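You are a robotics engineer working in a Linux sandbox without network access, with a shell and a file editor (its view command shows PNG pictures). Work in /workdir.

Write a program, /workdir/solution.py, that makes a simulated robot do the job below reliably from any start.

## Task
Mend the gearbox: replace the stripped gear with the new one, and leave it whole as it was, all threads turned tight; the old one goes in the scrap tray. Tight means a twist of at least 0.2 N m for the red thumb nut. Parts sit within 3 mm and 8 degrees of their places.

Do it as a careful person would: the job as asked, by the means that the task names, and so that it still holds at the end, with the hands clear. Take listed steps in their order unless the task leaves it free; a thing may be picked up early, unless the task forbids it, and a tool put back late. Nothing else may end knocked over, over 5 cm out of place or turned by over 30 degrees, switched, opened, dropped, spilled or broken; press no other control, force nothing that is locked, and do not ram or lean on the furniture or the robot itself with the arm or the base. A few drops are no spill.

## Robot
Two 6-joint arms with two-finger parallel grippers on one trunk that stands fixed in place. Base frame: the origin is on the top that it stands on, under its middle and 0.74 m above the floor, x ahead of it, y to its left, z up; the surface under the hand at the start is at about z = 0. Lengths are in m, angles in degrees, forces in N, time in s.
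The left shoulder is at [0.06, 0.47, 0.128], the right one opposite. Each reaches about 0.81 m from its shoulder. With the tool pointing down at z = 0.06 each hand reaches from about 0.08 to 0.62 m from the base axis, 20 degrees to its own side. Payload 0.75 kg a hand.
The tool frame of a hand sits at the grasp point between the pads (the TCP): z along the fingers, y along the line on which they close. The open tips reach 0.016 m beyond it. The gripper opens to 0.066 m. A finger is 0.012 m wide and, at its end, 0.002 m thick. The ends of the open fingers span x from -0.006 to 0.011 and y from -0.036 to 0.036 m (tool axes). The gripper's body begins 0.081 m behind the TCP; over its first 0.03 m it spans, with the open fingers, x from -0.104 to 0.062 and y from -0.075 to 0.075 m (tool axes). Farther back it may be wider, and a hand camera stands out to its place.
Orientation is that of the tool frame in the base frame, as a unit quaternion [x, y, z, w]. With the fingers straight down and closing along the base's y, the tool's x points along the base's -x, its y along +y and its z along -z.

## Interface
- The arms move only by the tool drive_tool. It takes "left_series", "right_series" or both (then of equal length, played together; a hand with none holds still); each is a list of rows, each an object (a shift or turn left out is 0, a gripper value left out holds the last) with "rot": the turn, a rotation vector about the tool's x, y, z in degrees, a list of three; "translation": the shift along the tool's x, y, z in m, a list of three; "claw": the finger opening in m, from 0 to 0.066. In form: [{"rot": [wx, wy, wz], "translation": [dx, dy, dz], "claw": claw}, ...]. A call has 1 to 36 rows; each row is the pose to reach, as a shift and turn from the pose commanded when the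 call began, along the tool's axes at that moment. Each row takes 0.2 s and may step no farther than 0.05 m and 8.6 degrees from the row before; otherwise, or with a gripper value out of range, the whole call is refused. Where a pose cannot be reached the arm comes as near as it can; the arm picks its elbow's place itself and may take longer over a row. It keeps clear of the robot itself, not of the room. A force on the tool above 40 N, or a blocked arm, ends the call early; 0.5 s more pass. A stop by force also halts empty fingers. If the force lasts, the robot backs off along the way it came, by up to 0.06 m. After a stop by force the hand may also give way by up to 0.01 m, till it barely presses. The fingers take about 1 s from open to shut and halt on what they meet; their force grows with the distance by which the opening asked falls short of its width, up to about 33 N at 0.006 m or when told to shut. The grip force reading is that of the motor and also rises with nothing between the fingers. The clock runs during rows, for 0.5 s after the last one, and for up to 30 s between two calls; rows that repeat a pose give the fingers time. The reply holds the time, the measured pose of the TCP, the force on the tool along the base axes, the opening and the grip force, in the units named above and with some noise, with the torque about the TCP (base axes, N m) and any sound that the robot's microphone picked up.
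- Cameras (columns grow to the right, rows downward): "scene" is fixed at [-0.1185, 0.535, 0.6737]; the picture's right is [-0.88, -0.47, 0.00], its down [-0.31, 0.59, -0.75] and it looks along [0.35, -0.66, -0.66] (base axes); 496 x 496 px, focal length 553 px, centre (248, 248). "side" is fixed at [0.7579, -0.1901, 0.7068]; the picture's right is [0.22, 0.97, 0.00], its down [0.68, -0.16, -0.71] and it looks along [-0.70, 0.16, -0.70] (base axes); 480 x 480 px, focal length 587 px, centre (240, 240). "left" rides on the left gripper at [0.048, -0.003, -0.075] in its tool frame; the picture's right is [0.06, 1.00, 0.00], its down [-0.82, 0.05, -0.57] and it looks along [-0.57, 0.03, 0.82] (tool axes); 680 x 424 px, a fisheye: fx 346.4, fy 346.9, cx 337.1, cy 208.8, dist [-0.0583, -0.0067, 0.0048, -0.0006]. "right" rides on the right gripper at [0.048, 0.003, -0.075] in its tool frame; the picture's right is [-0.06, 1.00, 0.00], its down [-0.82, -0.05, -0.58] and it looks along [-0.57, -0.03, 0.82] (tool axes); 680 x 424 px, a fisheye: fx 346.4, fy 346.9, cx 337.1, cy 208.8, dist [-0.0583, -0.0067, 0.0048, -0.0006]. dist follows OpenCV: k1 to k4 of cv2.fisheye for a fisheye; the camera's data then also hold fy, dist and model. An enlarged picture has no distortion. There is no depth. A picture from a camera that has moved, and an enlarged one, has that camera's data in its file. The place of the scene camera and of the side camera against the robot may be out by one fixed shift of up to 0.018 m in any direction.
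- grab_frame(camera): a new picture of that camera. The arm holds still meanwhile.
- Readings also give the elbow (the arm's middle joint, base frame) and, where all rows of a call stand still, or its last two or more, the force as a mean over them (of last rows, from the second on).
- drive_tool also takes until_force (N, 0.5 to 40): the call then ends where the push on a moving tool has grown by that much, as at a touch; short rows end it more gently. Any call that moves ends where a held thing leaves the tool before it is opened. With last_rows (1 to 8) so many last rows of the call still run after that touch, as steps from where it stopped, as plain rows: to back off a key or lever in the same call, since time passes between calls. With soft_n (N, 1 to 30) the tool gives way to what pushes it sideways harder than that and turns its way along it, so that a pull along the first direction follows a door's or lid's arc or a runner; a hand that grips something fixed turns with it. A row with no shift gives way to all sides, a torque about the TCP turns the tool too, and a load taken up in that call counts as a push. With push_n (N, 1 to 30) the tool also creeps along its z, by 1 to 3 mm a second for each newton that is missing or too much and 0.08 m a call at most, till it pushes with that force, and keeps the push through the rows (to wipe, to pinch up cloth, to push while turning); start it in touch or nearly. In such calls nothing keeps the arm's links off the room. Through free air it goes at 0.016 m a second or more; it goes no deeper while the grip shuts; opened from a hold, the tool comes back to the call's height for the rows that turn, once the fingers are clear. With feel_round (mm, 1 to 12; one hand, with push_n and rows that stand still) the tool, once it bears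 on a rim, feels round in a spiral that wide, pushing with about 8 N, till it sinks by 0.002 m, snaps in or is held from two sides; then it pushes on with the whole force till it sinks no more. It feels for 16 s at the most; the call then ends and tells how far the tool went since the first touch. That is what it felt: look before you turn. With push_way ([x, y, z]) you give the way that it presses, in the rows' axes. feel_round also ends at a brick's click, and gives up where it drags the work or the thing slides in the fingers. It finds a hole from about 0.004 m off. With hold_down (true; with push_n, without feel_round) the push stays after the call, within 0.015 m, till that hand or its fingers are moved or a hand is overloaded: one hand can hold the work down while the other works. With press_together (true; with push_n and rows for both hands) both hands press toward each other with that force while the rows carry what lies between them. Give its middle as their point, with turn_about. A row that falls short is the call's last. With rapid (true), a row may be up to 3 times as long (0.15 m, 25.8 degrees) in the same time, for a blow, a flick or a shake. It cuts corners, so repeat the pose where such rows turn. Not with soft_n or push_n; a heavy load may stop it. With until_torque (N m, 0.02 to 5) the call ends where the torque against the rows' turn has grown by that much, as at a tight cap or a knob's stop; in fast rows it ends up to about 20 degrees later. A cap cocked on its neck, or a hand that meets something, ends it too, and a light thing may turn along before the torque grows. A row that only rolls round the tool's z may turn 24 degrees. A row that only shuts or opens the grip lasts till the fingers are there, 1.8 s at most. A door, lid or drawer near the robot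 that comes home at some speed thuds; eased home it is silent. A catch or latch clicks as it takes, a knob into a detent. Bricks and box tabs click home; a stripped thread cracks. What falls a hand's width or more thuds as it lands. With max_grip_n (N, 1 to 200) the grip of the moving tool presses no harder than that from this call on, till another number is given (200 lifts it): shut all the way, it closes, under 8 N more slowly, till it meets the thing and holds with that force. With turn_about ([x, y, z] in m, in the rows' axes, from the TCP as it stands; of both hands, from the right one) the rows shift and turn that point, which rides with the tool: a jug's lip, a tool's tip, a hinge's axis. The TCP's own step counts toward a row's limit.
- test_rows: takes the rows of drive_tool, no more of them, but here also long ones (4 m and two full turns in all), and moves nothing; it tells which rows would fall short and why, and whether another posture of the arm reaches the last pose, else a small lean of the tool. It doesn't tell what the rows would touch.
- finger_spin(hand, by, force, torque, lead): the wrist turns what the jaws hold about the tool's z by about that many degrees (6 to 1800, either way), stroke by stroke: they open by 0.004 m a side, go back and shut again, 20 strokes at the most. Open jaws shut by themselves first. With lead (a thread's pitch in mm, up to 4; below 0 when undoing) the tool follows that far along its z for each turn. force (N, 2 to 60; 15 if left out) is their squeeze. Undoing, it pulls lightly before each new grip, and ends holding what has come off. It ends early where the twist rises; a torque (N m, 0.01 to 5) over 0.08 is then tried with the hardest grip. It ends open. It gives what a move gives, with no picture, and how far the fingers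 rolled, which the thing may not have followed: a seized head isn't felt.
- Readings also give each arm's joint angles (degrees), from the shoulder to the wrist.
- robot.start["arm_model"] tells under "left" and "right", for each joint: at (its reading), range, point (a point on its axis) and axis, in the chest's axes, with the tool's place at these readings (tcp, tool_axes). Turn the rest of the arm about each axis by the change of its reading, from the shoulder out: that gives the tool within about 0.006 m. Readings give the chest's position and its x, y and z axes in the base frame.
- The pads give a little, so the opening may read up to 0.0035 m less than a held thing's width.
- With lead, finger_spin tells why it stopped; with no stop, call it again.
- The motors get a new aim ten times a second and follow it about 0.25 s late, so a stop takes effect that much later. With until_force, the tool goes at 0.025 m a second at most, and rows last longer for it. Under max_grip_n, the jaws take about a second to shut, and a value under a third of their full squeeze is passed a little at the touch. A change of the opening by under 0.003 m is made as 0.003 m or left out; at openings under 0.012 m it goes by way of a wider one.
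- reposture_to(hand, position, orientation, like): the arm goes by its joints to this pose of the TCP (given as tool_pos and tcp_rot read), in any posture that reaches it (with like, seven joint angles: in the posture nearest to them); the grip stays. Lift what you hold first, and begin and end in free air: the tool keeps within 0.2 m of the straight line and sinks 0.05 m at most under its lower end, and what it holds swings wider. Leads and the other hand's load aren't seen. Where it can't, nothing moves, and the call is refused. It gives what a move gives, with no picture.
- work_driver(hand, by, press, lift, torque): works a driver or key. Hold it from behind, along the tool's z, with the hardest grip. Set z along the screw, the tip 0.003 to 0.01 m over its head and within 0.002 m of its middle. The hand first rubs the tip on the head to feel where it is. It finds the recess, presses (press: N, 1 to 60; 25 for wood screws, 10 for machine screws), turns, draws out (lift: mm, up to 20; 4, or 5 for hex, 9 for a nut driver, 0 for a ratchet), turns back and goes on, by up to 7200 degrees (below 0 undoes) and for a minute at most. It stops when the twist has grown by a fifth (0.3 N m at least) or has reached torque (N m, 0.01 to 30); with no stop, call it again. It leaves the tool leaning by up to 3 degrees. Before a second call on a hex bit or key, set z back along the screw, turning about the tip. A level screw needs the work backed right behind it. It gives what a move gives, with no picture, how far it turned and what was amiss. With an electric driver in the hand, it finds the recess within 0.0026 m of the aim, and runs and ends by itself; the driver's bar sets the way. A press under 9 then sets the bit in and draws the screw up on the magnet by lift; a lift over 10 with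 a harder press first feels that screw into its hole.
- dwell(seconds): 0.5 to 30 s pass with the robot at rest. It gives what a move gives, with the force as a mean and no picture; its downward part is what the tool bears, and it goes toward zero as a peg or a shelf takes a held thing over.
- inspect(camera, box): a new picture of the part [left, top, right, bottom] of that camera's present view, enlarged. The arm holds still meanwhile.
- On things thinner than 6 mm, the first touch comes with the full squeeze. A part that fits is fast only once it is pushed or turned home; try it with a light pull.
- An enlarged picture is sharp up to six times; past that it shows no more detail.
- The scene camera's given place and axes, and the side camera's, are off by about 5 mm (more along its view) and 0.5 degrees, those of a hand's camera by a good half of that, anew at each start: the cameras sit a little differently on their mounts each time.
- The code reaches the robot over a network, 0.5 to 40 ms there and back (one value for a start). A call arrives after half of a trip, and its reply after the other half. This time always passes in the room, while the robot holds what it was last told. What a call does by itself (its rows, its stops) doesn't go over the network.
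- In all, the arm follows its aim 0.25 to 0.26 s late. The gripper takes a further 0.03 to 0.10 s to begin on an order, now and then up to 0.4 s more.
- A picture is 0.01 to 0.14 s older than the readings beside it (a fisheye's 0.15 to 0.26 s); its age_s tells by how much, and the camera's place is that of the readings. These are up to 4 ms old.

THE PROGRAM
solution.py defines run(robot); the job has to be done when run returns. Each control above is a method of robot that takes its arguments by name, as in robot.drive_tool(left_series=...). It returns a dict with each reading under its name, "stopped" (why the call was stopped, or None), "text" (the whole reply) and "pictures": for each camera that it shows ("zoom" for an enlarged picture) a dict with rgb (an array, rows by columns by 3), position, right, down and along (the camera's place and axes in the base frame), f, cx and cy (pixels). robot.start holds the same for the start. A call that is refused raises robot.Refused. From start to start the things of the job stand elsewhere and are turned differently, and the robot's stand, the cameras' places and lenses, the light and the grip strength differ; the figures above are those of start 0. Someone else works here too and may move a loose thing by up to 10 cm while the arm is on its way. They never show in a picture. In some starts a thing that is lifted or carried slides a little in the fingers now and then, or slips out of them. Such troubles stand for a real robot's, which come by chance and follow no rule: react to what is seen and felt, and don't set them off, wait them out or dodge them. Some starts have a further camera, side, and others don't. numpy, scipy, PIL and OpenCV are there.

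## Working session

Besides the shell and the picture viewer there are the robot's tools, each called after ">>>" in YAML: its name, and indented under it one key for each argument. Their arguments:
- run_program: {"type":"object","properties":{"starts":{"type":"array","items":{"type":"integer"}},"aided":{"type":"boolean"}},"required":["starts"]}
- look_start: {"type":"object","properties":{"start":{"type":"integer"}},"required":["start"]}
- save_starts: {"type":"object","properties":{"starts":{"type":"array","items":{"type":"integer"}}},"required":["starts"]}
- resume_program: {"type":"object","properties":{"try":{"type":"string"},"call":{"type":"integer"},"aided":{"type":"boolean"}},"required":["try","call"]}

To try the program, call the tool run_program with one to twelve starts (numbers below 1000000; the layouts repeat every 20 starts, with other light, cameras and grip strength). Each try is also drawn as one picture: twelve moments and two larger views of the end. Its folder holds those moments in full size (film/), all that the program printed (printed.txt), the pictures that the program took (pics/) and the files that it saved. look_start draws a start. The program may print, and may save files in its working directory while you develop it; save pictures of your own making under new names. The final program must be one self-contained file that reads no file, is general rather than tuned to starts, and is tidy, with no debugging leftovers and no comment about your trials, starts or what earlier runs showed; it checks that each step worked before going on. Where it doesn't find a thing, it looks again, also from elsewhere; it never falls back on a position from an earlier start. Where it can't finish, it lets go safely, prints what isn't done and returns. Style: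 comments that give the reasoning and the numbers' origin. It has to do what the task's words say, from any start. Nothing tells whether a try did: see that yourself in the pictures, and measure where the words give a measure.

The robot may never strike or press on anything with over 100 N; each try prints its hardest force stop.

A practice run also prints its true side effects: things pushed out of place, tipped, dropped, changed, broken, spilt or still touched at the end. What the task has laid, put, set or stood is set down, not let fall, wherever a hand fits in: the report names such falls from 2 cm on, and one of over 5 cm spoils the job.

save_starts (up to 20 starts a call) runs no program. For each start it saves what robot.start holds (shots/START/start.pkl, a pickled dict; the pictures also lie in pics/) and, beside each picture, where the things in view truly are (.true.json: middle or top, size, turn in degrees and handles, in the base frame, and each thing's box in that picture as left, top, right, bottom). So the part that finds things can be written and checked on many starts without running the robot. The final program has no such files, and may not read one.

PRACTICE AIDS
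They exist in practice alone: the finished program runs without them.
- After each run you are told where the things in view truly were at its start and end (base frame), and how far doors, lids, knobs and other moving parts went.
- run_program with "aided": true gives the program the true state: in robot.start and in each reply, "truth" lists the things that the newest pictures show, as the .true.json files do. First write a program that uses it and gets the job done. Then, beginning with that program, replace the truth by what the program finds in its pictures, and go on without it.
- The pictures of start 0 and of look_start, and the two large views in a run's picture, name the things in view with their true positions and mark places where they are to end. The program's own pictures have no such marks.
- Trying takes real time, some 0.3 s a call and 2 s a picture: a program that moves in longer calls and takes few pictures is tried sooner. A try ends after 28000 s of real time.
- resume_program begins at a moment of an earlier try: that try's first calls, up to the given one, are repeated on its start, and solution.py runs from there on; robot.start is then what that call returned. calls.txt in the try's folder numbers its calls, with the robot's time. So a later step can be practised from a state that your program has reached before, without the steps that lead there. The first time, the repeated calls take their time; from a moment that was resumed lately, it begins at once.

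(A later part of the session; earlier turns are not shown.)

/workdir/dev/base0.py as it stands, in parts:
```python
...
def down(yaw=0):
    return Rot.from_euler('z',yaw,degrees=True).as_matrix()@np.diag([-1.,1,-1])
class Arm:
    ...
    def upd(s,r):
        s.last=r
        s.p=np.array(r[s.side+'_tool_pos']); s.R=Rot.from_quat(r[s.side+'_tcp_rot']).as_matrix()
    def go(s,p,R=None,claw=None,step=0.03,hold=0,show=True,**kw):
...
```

```bash
cd /workdir; cat runs/004*/printed.txt; ls runs/004*/pics | head -30
```

```text
t=1.2 real 1.0 cmd [ 0.25  -0.134  0.2  ] err mm [ 0.3 -1.6  4.4] rot [ 0.11 -0.23  0.  ] F [2.5, 3.6, 5.0] w 0.066 None []
clock: 1.2
left_tool_pos: [0.3299, 0.1294, 0.2421]
left_tcp_rot: [0.001, 1.0, 0.006, -0.005]
left_force: [1.9, -1.4, 1.8]
left_torque: [0.14, 0.16, -0.04]
left_width: 0.066
left_gripper_force: 0.1
left_joint angles: [51.6, 16.1, 0.0, 65.8, 0.0, 98.9, 51.5]
left_elbow: [0.1469, 0.36, 0.4]
right_tool_pos: [0.2503, -0.1356, 0.2044]
right_tcp_rot: [0.0, 1.0, 0.001, 0.002]
right_force: [2.5, 3.6, 5.0]
right_torque: [-0.2, 0.19, 0.02]
right_width: 0.066
right_gripper_force: 0.0
right_joint angles: [60.5, 4.8, 0.0, 88.6, -0.2, 86.4, 60.4]
right_elbow: [0.1019, -0.396, 0.422]
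right joints allow a turn about the tool's z of: [110.0, -230.0]
chest position: [-0.0, 0.0001, 0.1279]
chest axes: [[1.0, 0.0, 0.0], [0.0, 1.0, 0.0], [0.0, 0.0, 1.0]]
dict_keys(['stopped', 'text', 'clock', 'left_tool_pos', 'left_tcp_rot', 'left_force', 'left_torque', 'left_width', 'left_gripper_force', 'left_joint angles', 'left_elbow', 'right_tool_pos', 'right_tcp_rot', 'right_force', 'right_torque', 'right_width', 'right_gripper_force', 'right_joint angles', 'right_elbow', "right joints allow a turn about the tool's z of", 'chest position', 'chest axes', 'pictures'])
clock: 2.7
left_tool_pos: [0.3299, 0.1293, 0.242]
left_tcp_rot: [0.001, 1.0, 0.006, -0.005]
left_force: [1.3, -1.5, 1.8]
left_mean force: [1.71, -1.43, 1.53]
left_torque: [0.14, 0.16, -0.06]
left_width: 0.066
left_gripper_force: 0.0
left_joint angles: [51.6, 16.1, 0.0, 65.9, 0.0, 98.9, 51.5]
left_elbow: [0.1469, 0.36, 0.4]
right_tool_pos: [0.2493, -0.1352, 0.2037]
right_tcp_rot: [-0.001, 1.0, 0.0, 0.002]
right_force: [1.9, 2.3, 3.3]
right_mean force: [2.79, 3.43, 4.55]
right_torque: [-0.18, 0.21, 0.04]
right_width: 0.066
right_gripper_force: 0.0
right_joint angles: [60.6, 4.8, 0.0, 88.7, -0.2, 86.3, 60.5]
right_elbow: [0.1019, -0.396, 0.422]
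chest position: [-0.0, 0.0001, 0.1279]
chest axes: [[1.0, 0.0, 0.0], [0.0, 1.0, 0.0], [0.0, 0.0, 1.0]]
t=4.1 real 1.0 cmd [ 0.25  -0.134  0.15 ] err mm [-1.1 -2.6  7.8] rot [ 0.57 -0.69  0.11] F [0.6, 1.5, 4.6] w 0.066 None []
t=4.8 real 0.6 cmd [ 0.251 -0.134  0.15 ] err mm [-2.  -2.2  5.8] rot [ 0.46 -0.57  0.11] F [-0.7, -1.2, 3.5] w 0.066 None []
t=5.6 real 0.6 cmd [ 0.252 -0.134  0.15 ] err mm [-1.9 -2.9  3.9] rot [ 0.23 -0.46  0.  ] F [-3.2, -5.3, -0.6] w 0.066 None []
t=6.3 real 1.1 cmd [ 0.253 -0.134  0.15 ] err mm [-2.5 -2.5  2.2] rot [ 0.   -0.34  0.  ] F [-4.8, -5.5, 0.3] w 0.066 None []
t=7.1 real 0.5 cmd [ 0.254 -0.134  0.15 ] err mm [-2.7 -3.2  1.6] rot [-0.11 -0.34  0.  ] F [-4.7, -7.1, -1.5] w 0.066 None []
t=7.8 real 0.5 cmd [ 0.255 -0.134  0.15 ] err mm [-3.4 -2.9  0.8] rot [-0.11 -0.23  0.  ] F [-5.0, -7.7, -1.7] w 0.066 None []
t=8.6 real 0.5 cmd [ 0.256 -0.134  0.15 ] err mm [-3.1 -1.9  0.8] rot [-0.11 -0.34  0.  ] F [-5.5, -7.9, -2.4] w 0.066 None []
t=9.3 real 0.5 cmd [ 0.255 -0.134  0.15 ] err mm [-1.9 -1.7  0.9] rot [-0.11 -0.34  0.  ] F [-3.8, -6.9, -1.2] w 0.066 None []
t=10.1 real 0.7 cmd [ 0.254 -0.134  0.15 ] err mm [-0.8 -1.6  1. ] rot [ 0.   -0.34  0.  ] F [-3.0, -5.3, -0.7] w 0.066 None []
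t=10.8 real 0.6 cmd [ 0.253 -0.134  0.15 ] err mm [ 0.3 -1.5  1. ] rot [ 0.   -0.34  0.  ] F [-1.5, -1.7, 0.8] w 0.066 None []
t=11.6 real 1.0 cmd [ 0.252 -0.134  0.15 ] err mm [ 1.3 -1.4  1.1] rot [ 0.   -0.34  0.  ] F [1.2, -1.7, 0.7] w 0.066 None []
t=12.3 real 0.5 cmd [ 0.251 -0.134  0.15 ] err mm [ 1.3 -0.6  1.1] rot [ 0.   -0.34  0.  ] F [0.3, -2.8, 0.7] w 0.066 None []
t=13.1 real 0.6 cmd [ 0.25  -0.134  0.15 ] err mm [ 1.6 -0.4  0.9] rot [ 0.   -0.34  0.  ] F [1.7, 0.5, 1.6] w 0.066 None []
t=13.8 real 0.7 cmd [ 0.25  -0.133  0.15 ] err mm [ 0.7 -0.9  1.1] rot [ 0.   -0.34  0.  ] F [-0.4, -4.0, 0.9] w 0.066 None []
t=14.5 real 0.7 cmd [ 0.25  -0.132  0.15 ] err mm [ 0.4 -1.6  1.1] rot [ 0.   -0.34  0.  ] F [-2.8, -5.4, -2.8] w 0.066 None []
t=15.3 real 0.7 cmd [ 0.25  -0.131  0.15 ] err mm [ 0.1 -2.2  1.2] rot [ 0.   -0.34  0.  ] F [-2.6, -6.9, -1.6] w 0.066 None []
t=16.0 real 0.6 cmd [ 0.25 -0.13  0.15] err mm [ 0.  -2.7  1.2] rot [ 0.   -0.34  0.  ] F [-4.8, -8.6, -3.3] w 0.066 None []
t=16.8 real 1.1 cmd [ 0.25  -0.129  0.15 ] err mm [ 0.  -2.3  1.1] rot [ 0.11 -0.34  0.11] F [-4.4, -8.5, -3.4] w 0.066 None []
t=17.5 real 0.6 cmd [ 0.25  -0.128  0.15 ] err mm [ 0.1 -2.1  1. ] rot [ 0.11 -0.34  0.11] F [-4.2, -9.4, -2.7] w 0.066 None []
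t=18.3 real 0.7 cmd [ 0.25  -0.129  0.15 ] err mm [ 0.2 -0.9  1.1] rot [ 0.11 -0.34  0.11] F [-3.2, -7.5, -2.3] w 0.066 None []
t=19.0 real 0.6 cmd [ 0.25 -0.13  0.15] err mm [0.2 0.2 1.2] rot [ 0.11 -0.34  0.11] F [-2.4, -4.4, -1.5] w 0.066 None []
t=19.8 real 0.6 cmd [ 0.25  -0.131  0.15 ] err mm [0.2 1.2 1.2] rot [ 0.11 -0.34  0.11] F [-0.8, 0.0, -0.6] w 0.066 None []
t=20.5 real 0.6 cmd [ 0.25  -0.132  0.15 ] err mm [0.8 1.6 1.3] rot [ 0.11 -0.34  0.  ] F [1.4, 3.1, 2.7] w 0.066 None []
t=21.3 real 0.6 cmd [ 0.25  -0.133  0.15 ] err mm [0.7 2.2 0.2] rot [ 0.   -0.34  0.  ] F [2.6, 5.5, 2.6] w 0.066 None []
t=22.0 real 1.1 cmd [ 0.25  -0.134  0.15 ] err mm [ 0.6  2.2 -0.2] rot [-0.11 -0.34  0.  ] F [1.7, 5.5, 3.2] w 0.066 None []
t=22.8 real 0.7 cmd [ 0.25  -0.134  0.151] err mm [ 0.6  2.1 -1.4] rot [-0.23 -0.34  0.  ] F [2.4, 4.6, 1.0] w 0.066 None []
t=23.5 real 0.7 cmd [ 0.25  -0.134  0.152] err mm [ 0.5  1.9 -2.4] rot [-0.23 -0.34  0.  ] F [2.0, 2.9, -0.6] w 0.066 None []
t=24.3 real 0.6 cmd [ 0.25  -0.134  0.153] err mm [ 0.5  1.8 -3.4] rot [-0.23 -0.34  0.  ] F [0.6, 2.9, -0.2] w 0.066 None []
t=25.0 real 0.6 cmd [ 0.25  -0.134  0.154] err mm [ 0.1  0.9 -4.5] rot [-0.34 -0.11  0.  ] F [0.5, 1.8, -1.7] w 0.066 None []
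t=25.8 real 0.7 cmd [ 0.25  -0.134  0.155] err mm [ 0.1  0.8 -5.4] rot [-0.46 -0.11  0.  ] F [0.9, 2.5, -1.0] w 0.066 None []
t=26.5 real 0.6 cmd [ 0.25  -0.134  0.156] err mm [-0.6  0.2 -6.1] rot [-0.69  0.    0.  ] F [-0.6, -0.5, -3.3] w 0.066 None []
t=27.3 real 1.0 cmd [ 0.25  -0.134  0.155] err mm [-0.6  0.2 -5. ] rot [-0.69  0.    0.  ] F [1.1, 2.6, -1.0] w 0.066 None []
t=28.0 real 0.5 cmd [ 0.25  -0.134  0.154] err mm [-0.5  0.1 -4. ] rot [-0.69  0.    0.  ] F [2.2, 5.0, 1.3] w 0.066 None []
t=28.8 real 0.6 cmd [ 0.25  -0.134  0.153] err mm [-0.5  0.1 -3. ] rot [-0.57  0.    0.  ] F [3.0, 5.5, 3.3] w 0.066 None []
t=29.5 real 0.5 cmd [ 0.25  -0.134  0.152] err mm [-0.2  0.6 -2.2] rot [-0.46 -0.11  0.  ] F [3.5, 6.1, 4.5] w 0.066 None []
t=30.3 real 0.5 cmd [ 0.25  -0.134  0.151] err mm [ 0.2  0.4 -2.1] rot [-0.34 -0.23  0.  ] F [4.0, 7.1, 2.6] w 0.066 None []
t=31.0 real 0.5 cmd [ 0.25  -0.134  0.15 ] err mm [-0.1  0.3 -1.7] rot [-0.34 -0.23  0.  ] F [4.5, 6.6, 3.1] w 0.066 None []
1.5001614093780518 taken
1.4140703678131104
{'stopped': None, 'text': 'right hand would fall short: row 1 (row 1: the arm is stretched; short by 0.106 m and 0.0 degrees; no clear posture reaches the last pose from here)', 'right hand would fall short': 'row 1 (row 1: the arm is stretched; short by 0.106 m and 0.0 degrees; no clear posture reaches the last pose from here)', 'pictures': {}}
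000_left.json
000_left.png
000_right.json
000_right.png
000_scene.json
000_scene.png
000_side.json
000_side.png
045_right.json
045_right.png
046_zoom.json
046_zoom.png
```

View /workdir/runs/004_start0/pics/045_right.png

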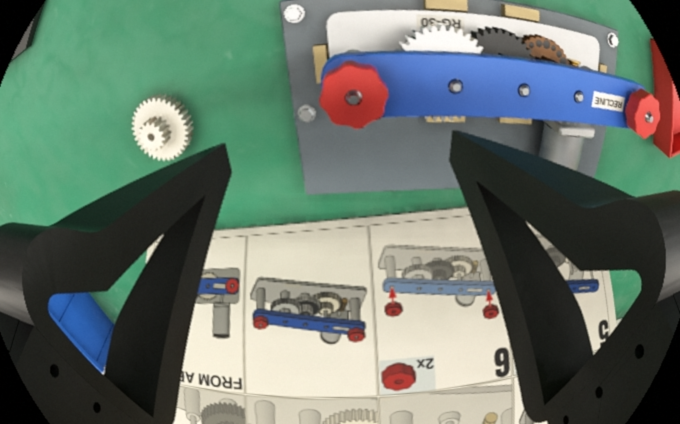

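View /workdir/runs/004_start0/pics/046_zoom.png

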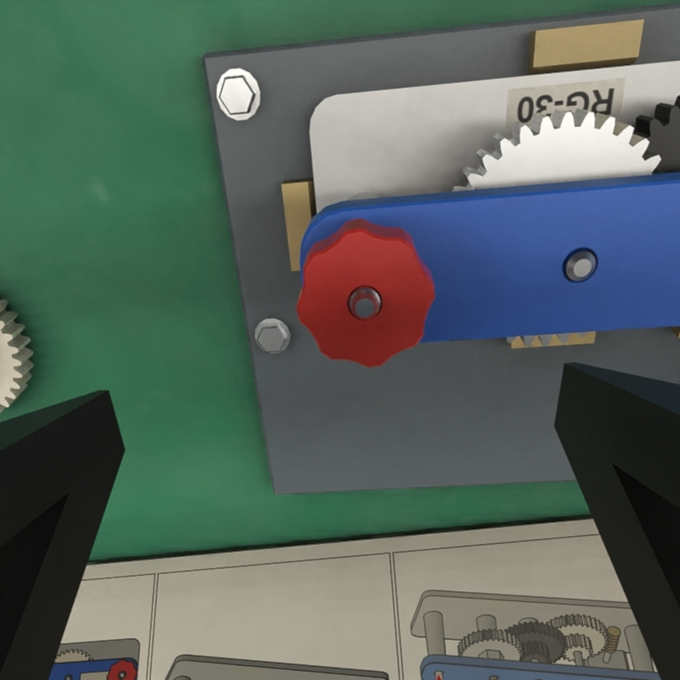

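```bash
cd /workdir; cat runs/004*/pics/04[56]*.json
```

```text
{"position": [0.202, -0.1291, 0.2226], "right": [0.0601, 0.9982, -0.0064], "down": [0.8155, -0.0453, 0.5769], "along": [0.5755, -0.0399, -0.8168], "f": 346.4, "cx": 337.1, "cy": 208.8, "fy": 346.9, "dist": [-0.0583, -0.0067, 0.0048, -0.0006], "model": "fisheye", "age_s": 0.249}{"position": [0.202, -0.1291, 0.2226], "right": [0.0601, 0.9982, -0.0064], "down": [0.8155, -0.0453, 0.5769], "along": [0.5755, -0.0399, -0.8168], "f": 653.8, "cx": 331.4, "cy": 520.7, "age_s": 0.256}
```

```bash
cd /workdir; cat dev/base0.py > solution.py; cat >> solution.py <<'E'
def run(robot):
    a=Arm(robot,'right')
    def shot():
        robot.dwell(seconds=0.5)
        robot.grab_frame(camera='right')
        robot.inspect(camera='right',box=[170,0,510,300])
    a.go([0.29,-0.05,0.24],down(),show=False); shot()
    a.go([0.29,-0.05,0.15],down(),show=False); shot()
    a.go([0.25,-0.02,0.13],down(),show=False); shot()
    a.go([0.25,-0.10,0.13],down(),show=False); shot()
    a.go([0.25,-0.10,0.15],down(80),show=False); shot()
    a.go([0.25,-0.03,0.15],down(80),show=False); shot()
    a.go([0.23,-0.1,0.15],down(-60),show=False); shot()
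    a.go([0.23,-0.05,0.15],down(-90),show=False); shot()
    a.go([0.23,-0.05,0.15],down(0),show=False); 
    for w in (0.05,0.03,0.018,0.0):
        a.go(a.cp,claw=w,hold=3); shot()
E
```

```text
(no output)
```

>>> run_program:
  starts: [0]

```text
start 0: the program ran to its end; ended at 37 s after 49 calls; force stops 0; side effects: none; picture: runs/005_start0/film.png
truly, at the start (base frame, m): new gear middle [0.281, -0.282, 0.011], turned -120.0 degrees; middle gear middle [0.25, -0.052, 0.042], turned -90.0 degrees; output gear middle [0.25, -0.088, 0.053], turned -90.0 degrees; bearing bridge middle [0.25, -0.05, 0.07], turned -90.0 degrees; red thumb nut middle [0.25, 0.034, 0.081], turned -90.0 degrees; red thumb nut middle [0.25, -0.134, 0.081], turned -90.0 degrees; stripped gear middle [0.25, -0.016, 0.031], turned -90.0 degrees; scrap tray top [0.233, 0.209, 0.004], turned -72.0 degrees; leaflet middle [0.47, -0.124, 0.133], turned -86.0 degrees; scrap tray middle [0.233, 0.209, 0.015], turned -72.0 degrees; gearbox case middle [0.281, -0.05, 0.05], turned -90.0 degrees
truly, at the end (base frame, m): new gear middle [0.281, -0.282, 0.011], turned -120.0 degrees; middle gear middle [0.25, -0.052, 0.042], turned -90.0 degrees; output gear middle [0.25, -0.088, 0.053], turned -90.0 degrees; bearing bridge middle [0.25, -0.05, 0.07], turned -90.0 degrees; red thumb nut middle [0.25, 0.034, 0.081], turned -90.0 degrees; red thumb nut middle [0.25, -0.134, 0.081], turned -90.0 degrees; stripped gear middle [0.25, -0.016, 0.031], turned -90.0 degrees; scrap tray top [0.233, 0.209, 0.004], turned -72.0 degrees; gearbox case middle [0.281, -0.05, 0.05], turned -90.0 degrees; leaflet middle [0.47, -0.124, 0.133], turned -86.0 degrees; scrap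 tray middle [0.233, 0.209, 0.015], turned -72.0 degrees
t=27.9 real 1.4 cmd [ 0.23 -0.05  0.15] err mm [ 1.  -0.5  0.7] rot [-0.23 -0.46 -0.11] F [-2.8, -3.5, -0.9] w 0.05 None []
t=30.8 real 0.9 cmd [ 0.23 -0.05  0.15] err mm [ 0.8 -0.4  0.5] rot [-0.23 -0.57  0.  ] F [1.4, 0.0, 1.3] w 0.0299 None []
t=33.5 real 1.0 cmd [ 0.23 -0.05  0.15] err mm [ 0.5 -0.3  0.5] rot [-0.23 -0.46  0.  ] F [-0.6, 0.1, 1.2] w 0.018 None []
t=36.2 real 1.2 cmd [ 0.23 -0.05  0.15] err mm [ 0.8 -0.4  0.3] rot [-0.23 -0.57  0.  ] F [-0.1, -0.4, 0.3] w 0.0 None []
```

```bash
cd /workdir; cat > dev/mont.py <<'E'
import cv2,sys,numpy as np
# usage: mont.py cols width files...
cols=int(sys.argv[1]); w=int(sys.argv[2]); fs=sys.argv[3:]
ims=[]
for f in fs:
    i=cv2.imread(f); i=cv2.resize(i,(w,int(round(w*i.shape[0]/i.shape[1]))),interpolation=cv2.INTER_AREA)
    cv2.putText(i,f.split('/')[-1][:-4],(5,15),0,0.5,(0,255,255),1); ims.append(i)
h=max(i.shape[0] for i in ims)
ims=[np.pad(i,((0,h-i.shape[0]),(0,0),(0,0))) for i in ims]
while len(ims)%cols: ims.append(ims[0]*0)
cv2.imwrite('/tmp/m.png',np.vstack([np.hstack(ims[i:i+cols]) for i in range(0,len(ims),cols)]))
E
ls runs/005*/pics/*.png | tr '\n' ' '; python3 dev/mont.py 3 560 $(ls runs/005*/pics/*right.png | tail -n +2)
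```

```text
runs/005_start0/pics/000_left.png runs/005_start0/pics/000_right.png runs/005_start0/pics/000_scene.png runs/005_start0/pics/000_side.png runs/005_start0/pics/003_right.png runs/005_start0/pics/004_zoom.png runs/005_start0/pics/007_right.png runs/005_start0/pics/008_zoom.png runs/005_start0/pics/012_right.png runs/005_start0/pics/013_zoom.png runs/005_start0/pics/016_right.png runs/005_start0/pics/017_zoom.png runs/005_start0/pics/021_right.png runs/005_start0/pics/022_zoom.png runs/005_start0/pics/025_right.png runs/005_start0/pics/026_zoom.png runs/005_start0/pics/030_right.png runs/005_start0/pics/031_zoom.png runs/005_start0/pics/034_right.png runs/005_start0/pics/035_zoom.png runs/005_start0/pics/040_right.png runs/005_start0/pics/041_zoom.png runs/005_start0/pics/045_right.png runs/005_start0/pics/046_zoom.png runs/005_start0/pics/049_right.png runs/005_start0/pics/050_zoom.png runs/005_start0/pics/054_right.png runs/005_start0/pics/055_zoom.png 
```

View /tmp/m.png

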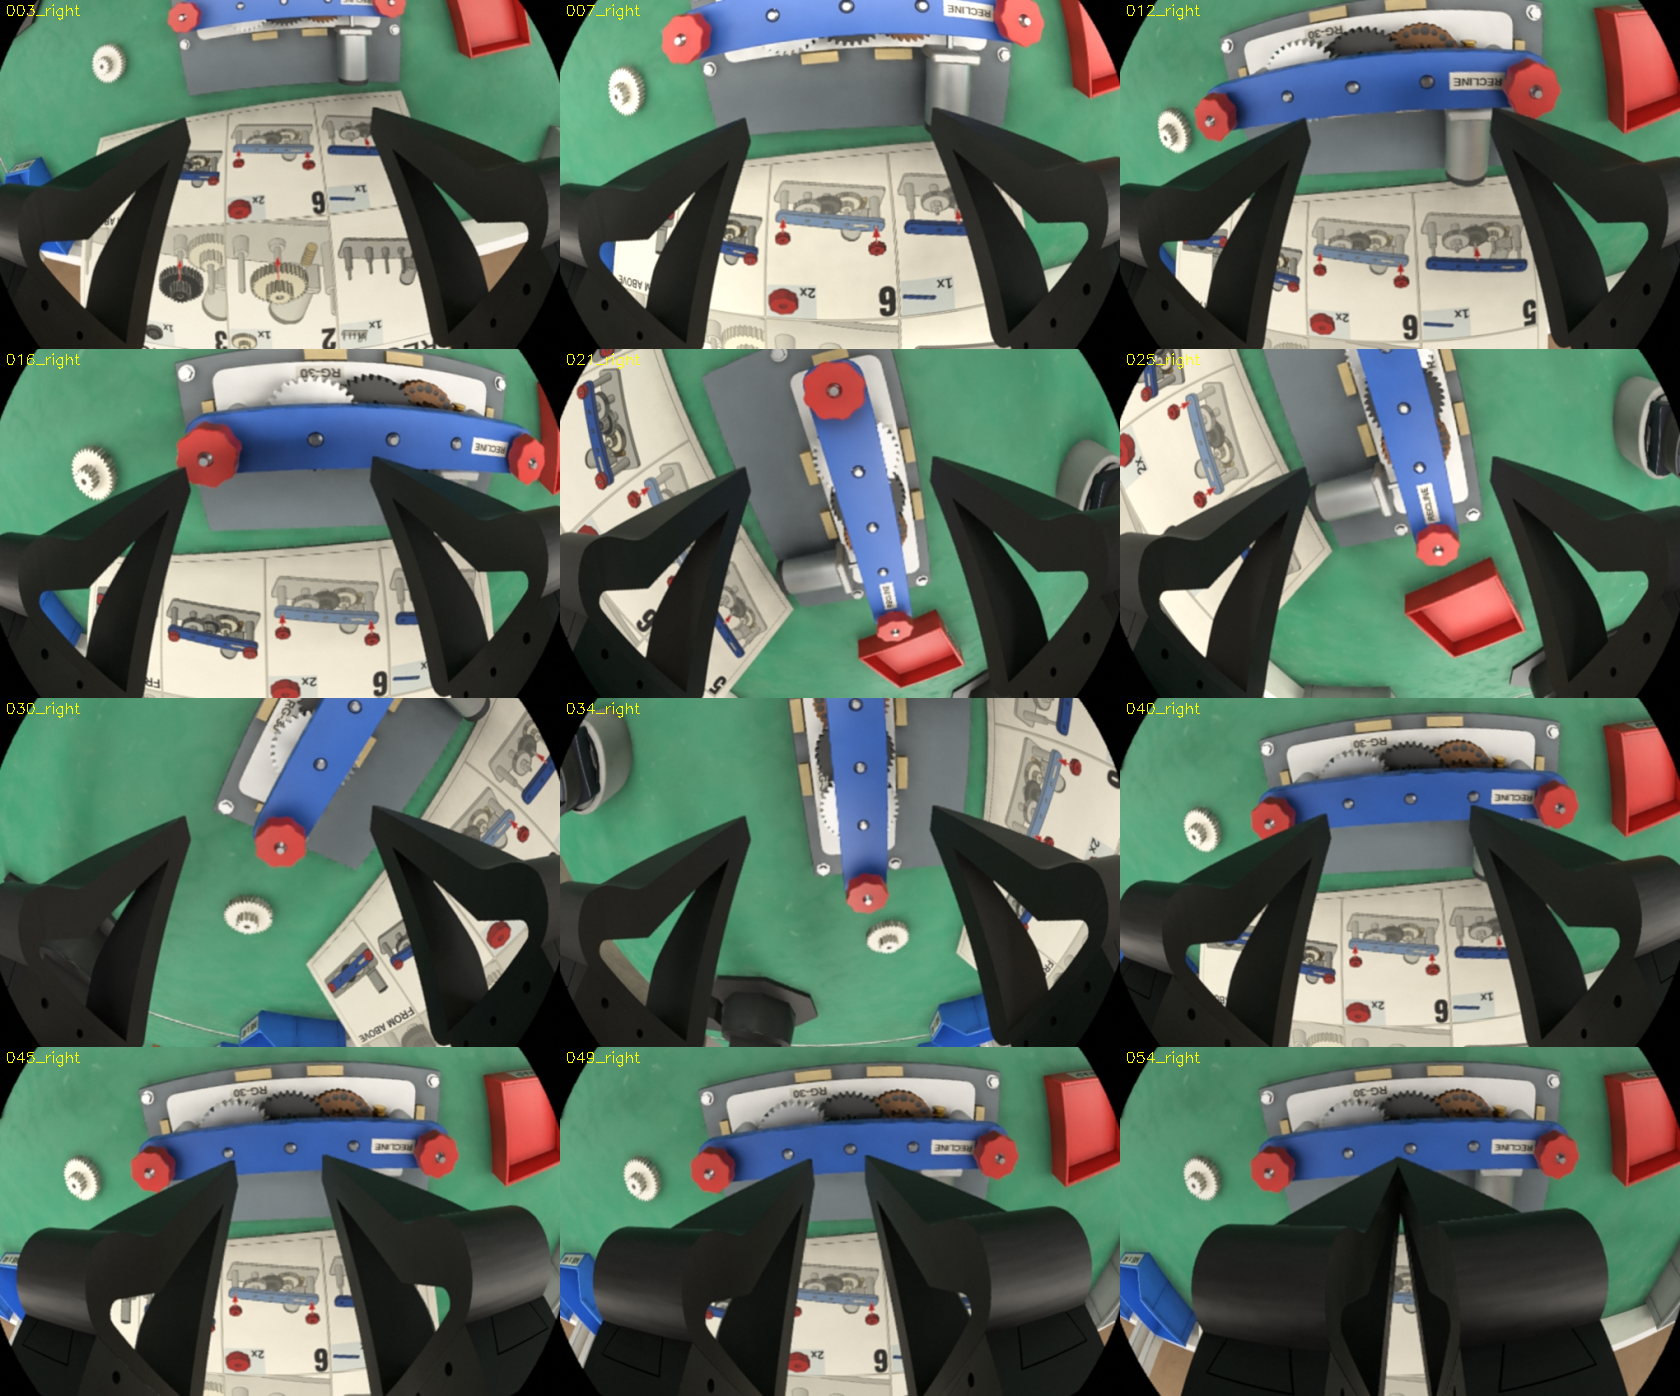

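```bash
cd /workdir; cat > dev/geo.py <<'E'
import json, numpy as np, cv2
from scipy.spatial.transform import Rotation as Rot
np.set_printoptions(precision=4,suppress=True,linewidth=200)
def load(f):
    f=f[:-4] if f.endswith('.png') else f
    d=json.load(open(f+'.json')); d['rgb']=cv2.imread(f+'.png')[:,:,::-1].copy(); return d
def pose(d):
    R=np.array([d['right'],d['down'],d['along']]).T
    u,_,v=np.linalg.svd(R); return np.array(d['position'],float),u@v
def proj(d,P,pR=None):
    p,R=pose(d) if pR is None else pR
    q=(np.asarray(P,float)-p)@R
    if d.get('model')=='fisheye':
        r=np.hypot(q[...,0],q[...,1])+1e-12; t=np.arctan2(r,q[...,2]); k=d['dist']; t2=t*t
        s=t*(1+t2*(k[0]+t2*(k[1]+t2*(k[2]+t2*k[3]))))/r
        return np.stack([d['cx']+d['f']*q[...,0]*s,d['cy']+d['fy']*q[...,1]*s],-1)
    return np.stack([d['cx']+d['f']*q[...,0]/q[...,2],d['cy']+d['f']*q[...,1]/q[...,2]],-1)
def ray(d,uv,pR=None):
    p,R=pose(d) if pR is None else pR
    uv=np.asarray(uv,float)
    x=(uv[...,0]-d['cx'])/d['f']; y=(uv[...,1]-d['cy'])/d.get('fy',d['f'])
    if d.get('model')=='fisheye':
        r=np.hypot(x,y)+1e-12; t=r.copy(); k=d['dist']
        for _ in range(10):
            t2=t*t; t=r/(1+t2*(k[0]+t2*(k[1]+t2*(k[2]+t2*k[3]))))
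        v=np.stack([x/r*np.sin(t),y/r*np.sin(t),np.cos(t)],-1)
    else:
        v=np.stack([x,y,np.ones_like(x)],-1); v/=np.linalg.norm(v,axis=-1,keepdims=True)
    return v@R.T
def onplane(d,uv,z,pR=None):
    p,R=pose(d) if pR is None else pR
    v=ray(d,uv,(p,R)); return p+v*((z-p[2])/v[...,2])[...,None]
def grid(f,out,scale=1.5,box=None,step=50):
    i=cv2.imread(f); 
    x0,y0,x1,y1=box or (0,0,i.shape[1],i.shape[0])
    i=cv2.resize(i[y0:y1,x0:x1],None,fx=scale,fy=scale,interpolation=cv2.INTER_CUBIC)
    for x in range(-(-x0//step)*step,x1,step):
        for y in range(-(-y0//step)*step,y1,step):
            cv2.drawMarker(i,(int((x-x0+.5)*scale),int((y-y0+.5)*scale)),(0,255,255),cv2.MARKER_CROSS,5)
        cv2.putText(i,str(x),(int((x-x0)*scale),10),0,0.4,(0,255,255),1)
    for y in range(-(-y0//step)*step,y1,step): cv2.putText(i,str(y),(0,int((y-y0)*scale)),0,0.4,(0,255,255),1)
    cv2.imwrite(out,i)
E
python3 dev/mont.py 2 680 runs/005*/pics/0{41,08,22,26,35,04}_zoom.png
```

```text
(no output)
```

View /tmp/m.png

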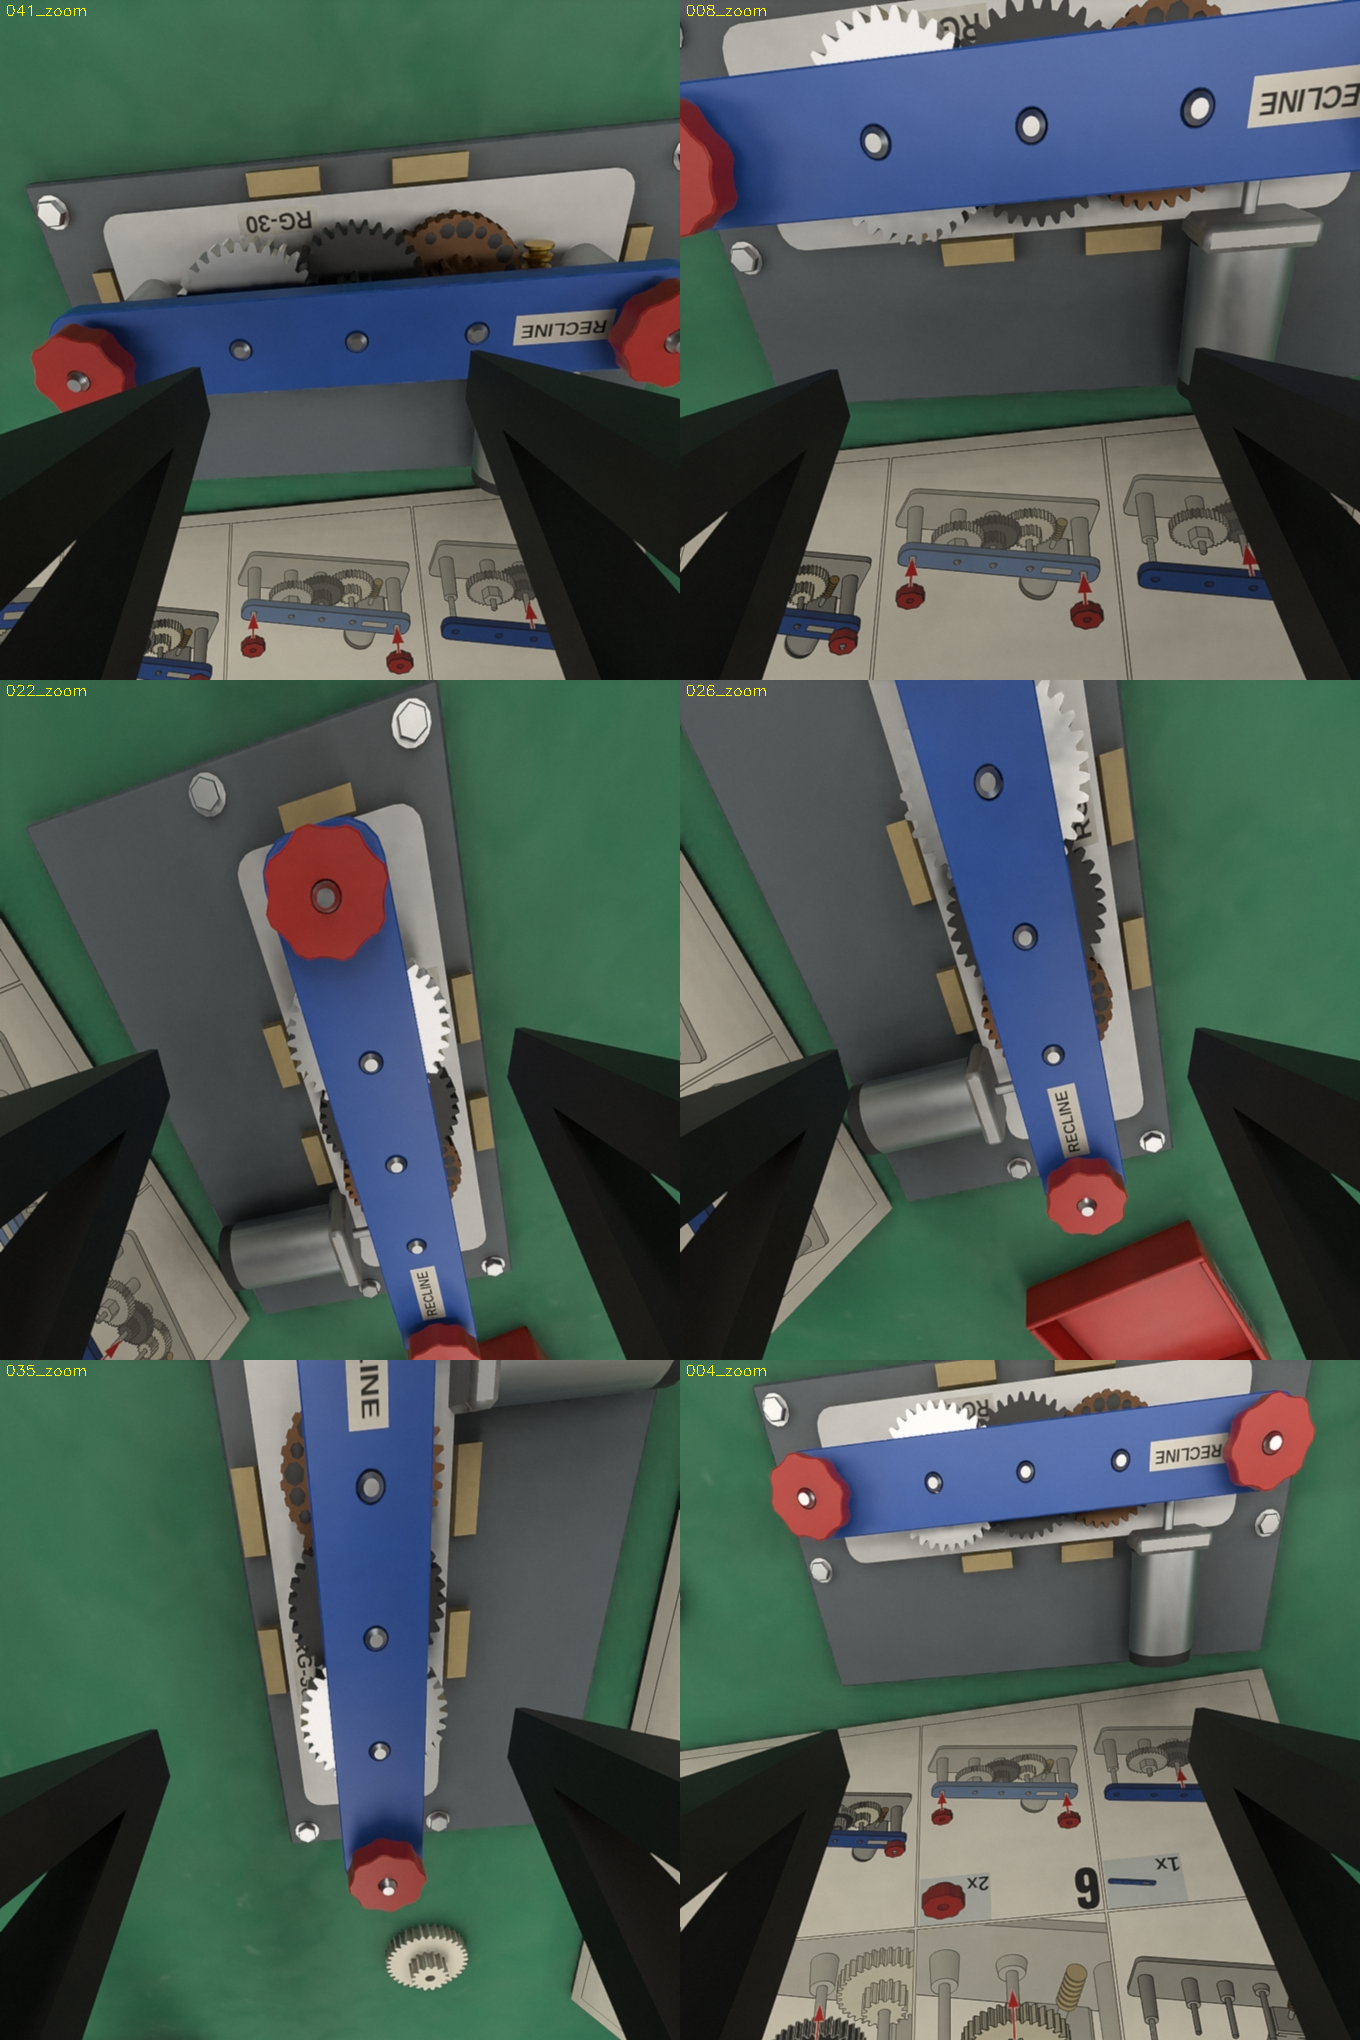

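```bash
cd /workdir; cat > dev/ba0.py <<'E'
import sys; sys.path.insert(0,'dev')
from geo import *
from scipy.optimize import least_squares
import pickle
obs={'041':dict(S3=(241,351),S2=(357,343),S1=(478,335),NR=(76,384),FR=(27,187),bFR=(51,214),a1=(246,174),a2=(319,167),a3=(321,191),a4=(249,198)),
'008':dict(S3=(194,143),S2=(351,126),S1=(520,108),bBR=(63,259),c3=(335,260),c4=(264,267),d3=(480,249),d4=(406,255)),
'022':dict(NR=(326,218),S3=(371,384),S2=(397,487),S1=(418,568),BR=(27,147),bBR=(204,113),bFR=(412,41),FR=(438,3),bFL=(495,588),bBL=(370,610),FL=(512,590)),
'026':dict(S3=(308,102),S2=(345,258),S1=(374,377),NL=(408,531),bFL=(475,463),bBL=(338,490),BL=(227,520),FL=(492,468)),
'035':dict(S1=(371,128),S2=(376,280),S3=(380,393),NR=(389,531),bFR=(307,474),bBR=(439,463),FR=(291,482)),
'004':dict(NR=(126,139),S3=(254,123),S2=(346,112),S1=(442,101),NL=(596,83),FR=(73,27),bFR=(94,50),bBR=(140,211),bBL=(589,163),BR=(162,325),BL=(582,288),c3=(333,208),c4=(284,213),d3=(433,197),d4=(381,202))}
D={k:load(f'runs/005_start0/pics/{k}_zoom') for k in obs}
G=np.array([.25,-.05,0])
def pts(x):
    zs,xf,xb,yy,zf,bx,by,bz=x[:8]
    return dict(S1=(0,.034,zs),S2=(0,-.002,zs),S3=(0,-.038,zs),NL=(0,.084,.092),NR=(0,-.084,.092),FR=(xf,-yy,zf),FL=(xf,yy,zf),BR=(xb,-yy,zf),BL=(xb,yy,zf),
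      bFR=(-bx,-by,bz),bFL=(-bx,by,bz),bBR=(bx,-by,bz),bBL=(bx,by,bz))
def cam(x,i,k):
    p,R=pose(D[k]); v=x[8+6*i:14+6*i]; return p-G+v[:3],Rot.from_rotvec(v[3:]).as_matrix()@R
def res(x):
    P=pts(x); r=[]
    for i,(k,o) in enumerate(obs.items()):
        for n,uv in o.items():
            if n in P: r+=list(proj(D[k],P[n],cam(x,i,k))-uv)
        r+=list(x[8+6*i:14+6*i]*20)
    return r
x=np.r_[.076,-.05,.1,.12,.008,.04,.11,.012,np.zeros(36)]
s=least_squares(res,x); print(s.x[:8],np.std(s.fun))
C={}
for i,k in enumerate(obs):
    v=s.x[8+6*i:14+6*i]; print(k,v[:3]*1e3,np.degrees(v[3:])); C[k]=cam(s.x,i,k)
pickle.dump(C,open('/tmp/C.pkl','wb'))
def rect(k,z):
    X,Y=np.meshgrid(np.arange(-.06,.11,.0002),np.arange(-.13,.13,.0002),indexing='ij')
    uv=proj(D[k],np.stack([X,Y,X*0+z],-1),C[k]).astype('float32')
    i=cv2.remap(D[k]['rgb'][:,:,::-1],uv[...,0],uv[...,1],cv2.INTER_CUBIC)
    for x in range(-60,110,10):
        for y in range(-130,130,10): cv2.drawMarker(i,((y+130)*5,(x+60)*5),(0,255,255) if x%50==0 or y%50==0 else (0,0,255),cv2.MARKER_CROSS,4)
    return i
cv2.imwrite('/tmp/m.png',np.vstack([rect('004',.014),rect('022',.014)]))
E
python3 dev/ba0.py
```

```text
[ 0.0757 -0.0436  0.098   0.1252  0.0077  0.0343  0.1177  0.011 ] 0.5061897141691962
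041 [ 6.9432 -2.9245  0.0387] [-2.0063 -0.3898 -1.4683]
008 [ 4.3489 -2.0977 -1.4321] [-2.2772 -1.1492 -1.6531]
022 [ 4.5211 -1.1943  1.1823] [-2.104  -0.5406 -1.4535]
026 [ 4.3263 -2.0221  0.302 ] [-1.6055 -0.6433 -1.5971]
035 [ 4.7267 -4.2576 -2.1445] [-2.2579 -0.761  -1.6538]
004 [ 5.2737 -2.6301 -0.758 ] [-2.0874 -0.635  -2.2562]
```

View /tmp/m.png

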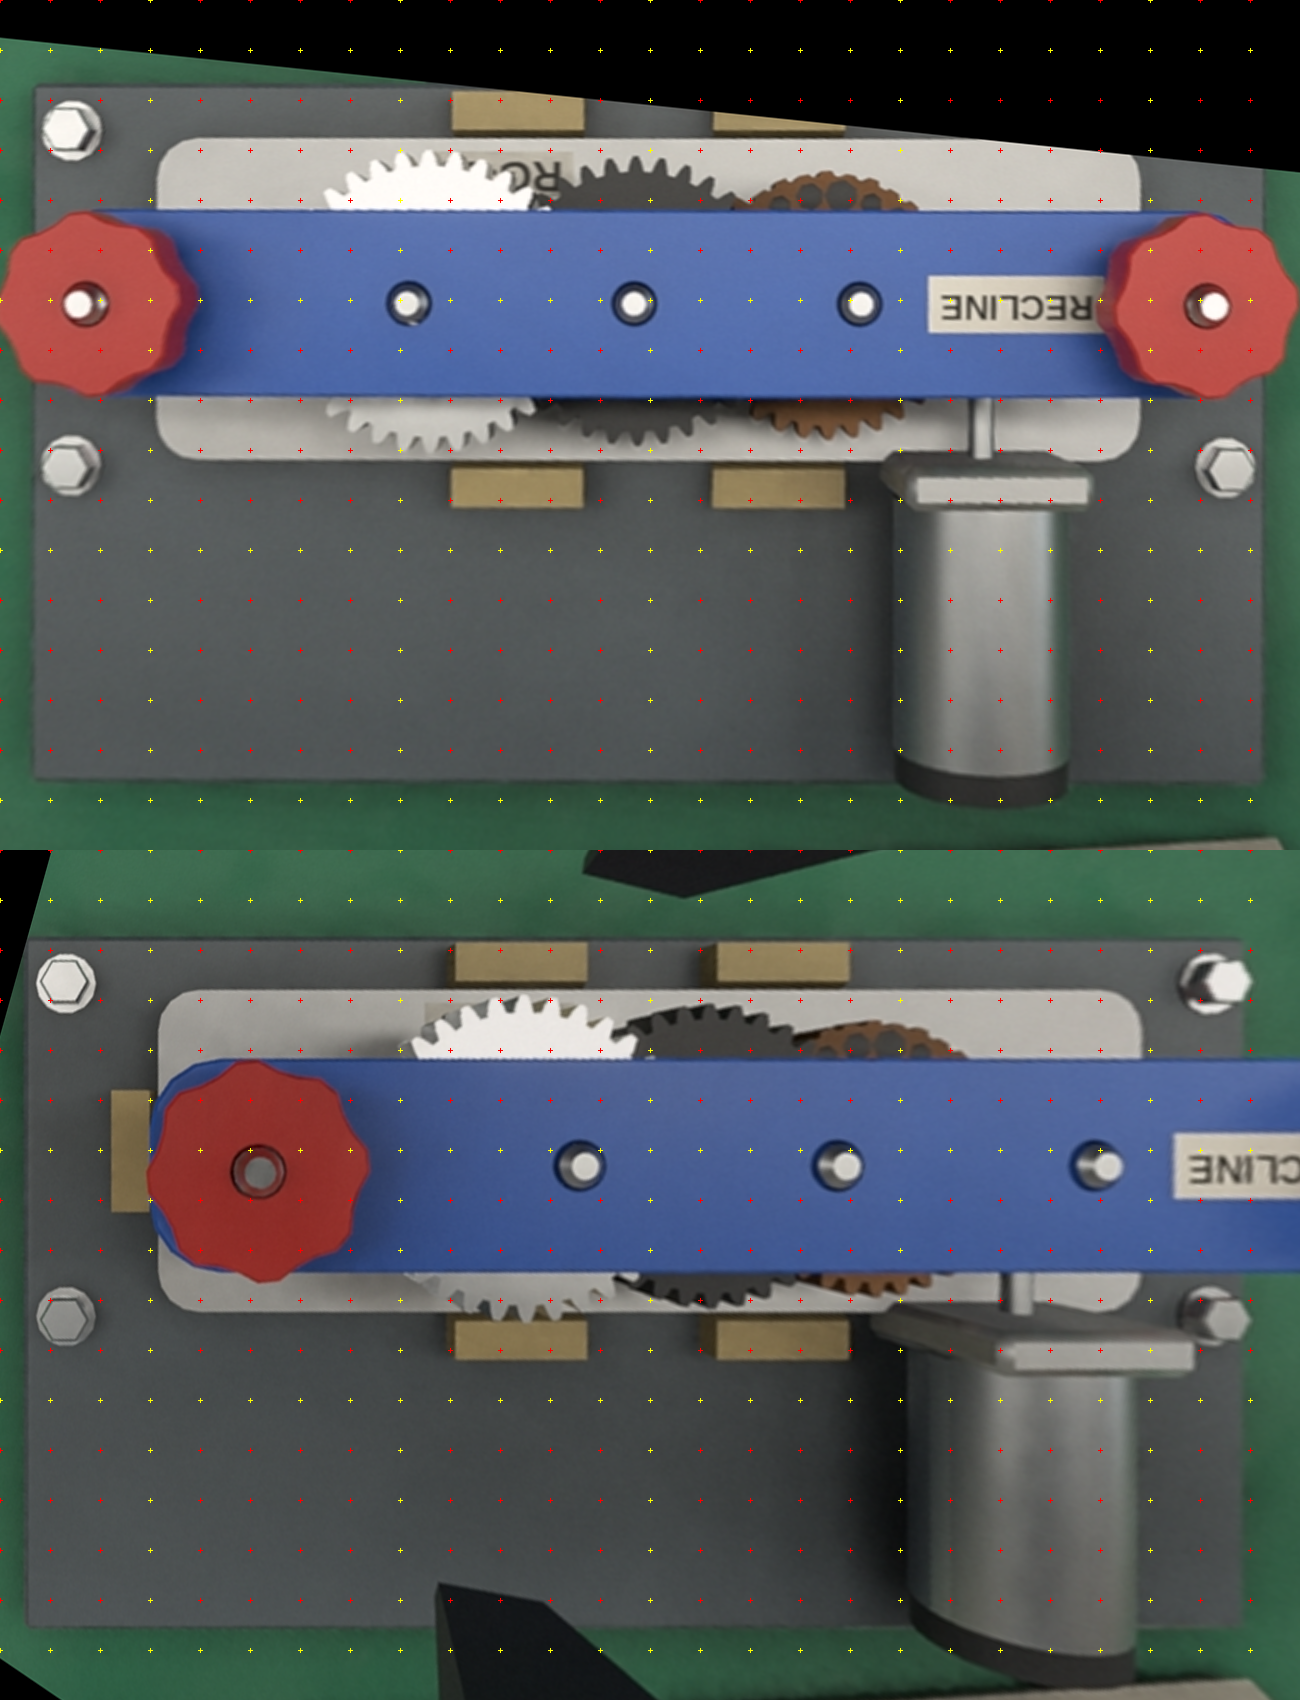

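```bash
cd /workdir; cat > dev/kin.py <<'E'
class Kin:
    def __init__(s,start,side):
        m=start['arm_model'][side]; s.idx=[0,1,3,4,5,6]
        c=np.array(start['chest position'])
        s.at=np.radians(np.array(m['at'])[s.idx]); s.pt=np.array(m['point'])[s.idx]+c
        s.ax=np.array(m['axis'])[s.idx]; s.ax/=np.linalg.norm(s.ax,axis=1,keepdims=True)
        s.tcp=np.array(m['tcp'])+c; u,_,v=np.linalg.svd(np.array(m['tool_axes']).T); s.R=u@v
    def fk(s,q):
        R=np.eye(3); t=np.zeros(3); A=[];P=[]
        for j in range(6):
            A.append(R@s.ax[j]); P.append(R@s.pt[j]+t)
            r=cv2.Rodrigues(s.ax[j]*(q[j]-s.at[j]))[0]
            t=t+R@(s.pt[j]-r@s.pt[j]); R=R@r
        p=R@s.tcp+t; A=np.array(A)
        return p,R@s.R,np.vstack([np.cross(A,p-np.array(P)).T,A.T])
    def ik(s,p,R,q):
        q=q.copy()
        for _ in range(30):
            p0,R0,J=s.fk(q); e=np.r_[p-p0,Rot.from_matrix(R@R0.T).as_rotvec()]
            if np.abs(e).max()<1e-7: break
            q+=np.linalg.solve(J.T@J+1e-6*np.eye(6),J.T@e)
        return q
E
cat dev/base0.py dev/kin.py > solution.py; cat >> solution.py <<'E'
def run(robot):
    log=[]
    rng=np.random.default_rng(0)
    for side,p0 in (('right',[0.25,-0.134,0.15]),('left',[0.28,0.0,0.15])):
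        a=Arm(robot,side); K=Kin(robot.start,side)
        def rec(tag):
            log.append((side,tag,a.cp.copy(),a.cR.copy(),{k:v for k,v in a.last.items() if k not in('pictures','text')}))
        a.go(p0,down(),hold=3,show=False); rec('go')
        q0=K.ik(a.cp,a.cR,K.at)
        for i in range(30):
            q=q0+np.radians(rng.uniform(-1,1,6)*[1,1,1.5,2,2,2])
            p,R,_=K.fk(q); a.go(p,R,show=False); rec('step')
            if i%3==0: a.upd(robot.dwell(seconds=1)); rec('dwell')
        a.go(np.array(p0)+[0,-0.1 if side=='right' else 0.1,0.08],down(),show=False)
    pickle.dump((log,{k:v for k,v in robot.start.items() if k!='pictures'}),open('log.pkl','wb'))
E
```

```text
(no output)
```

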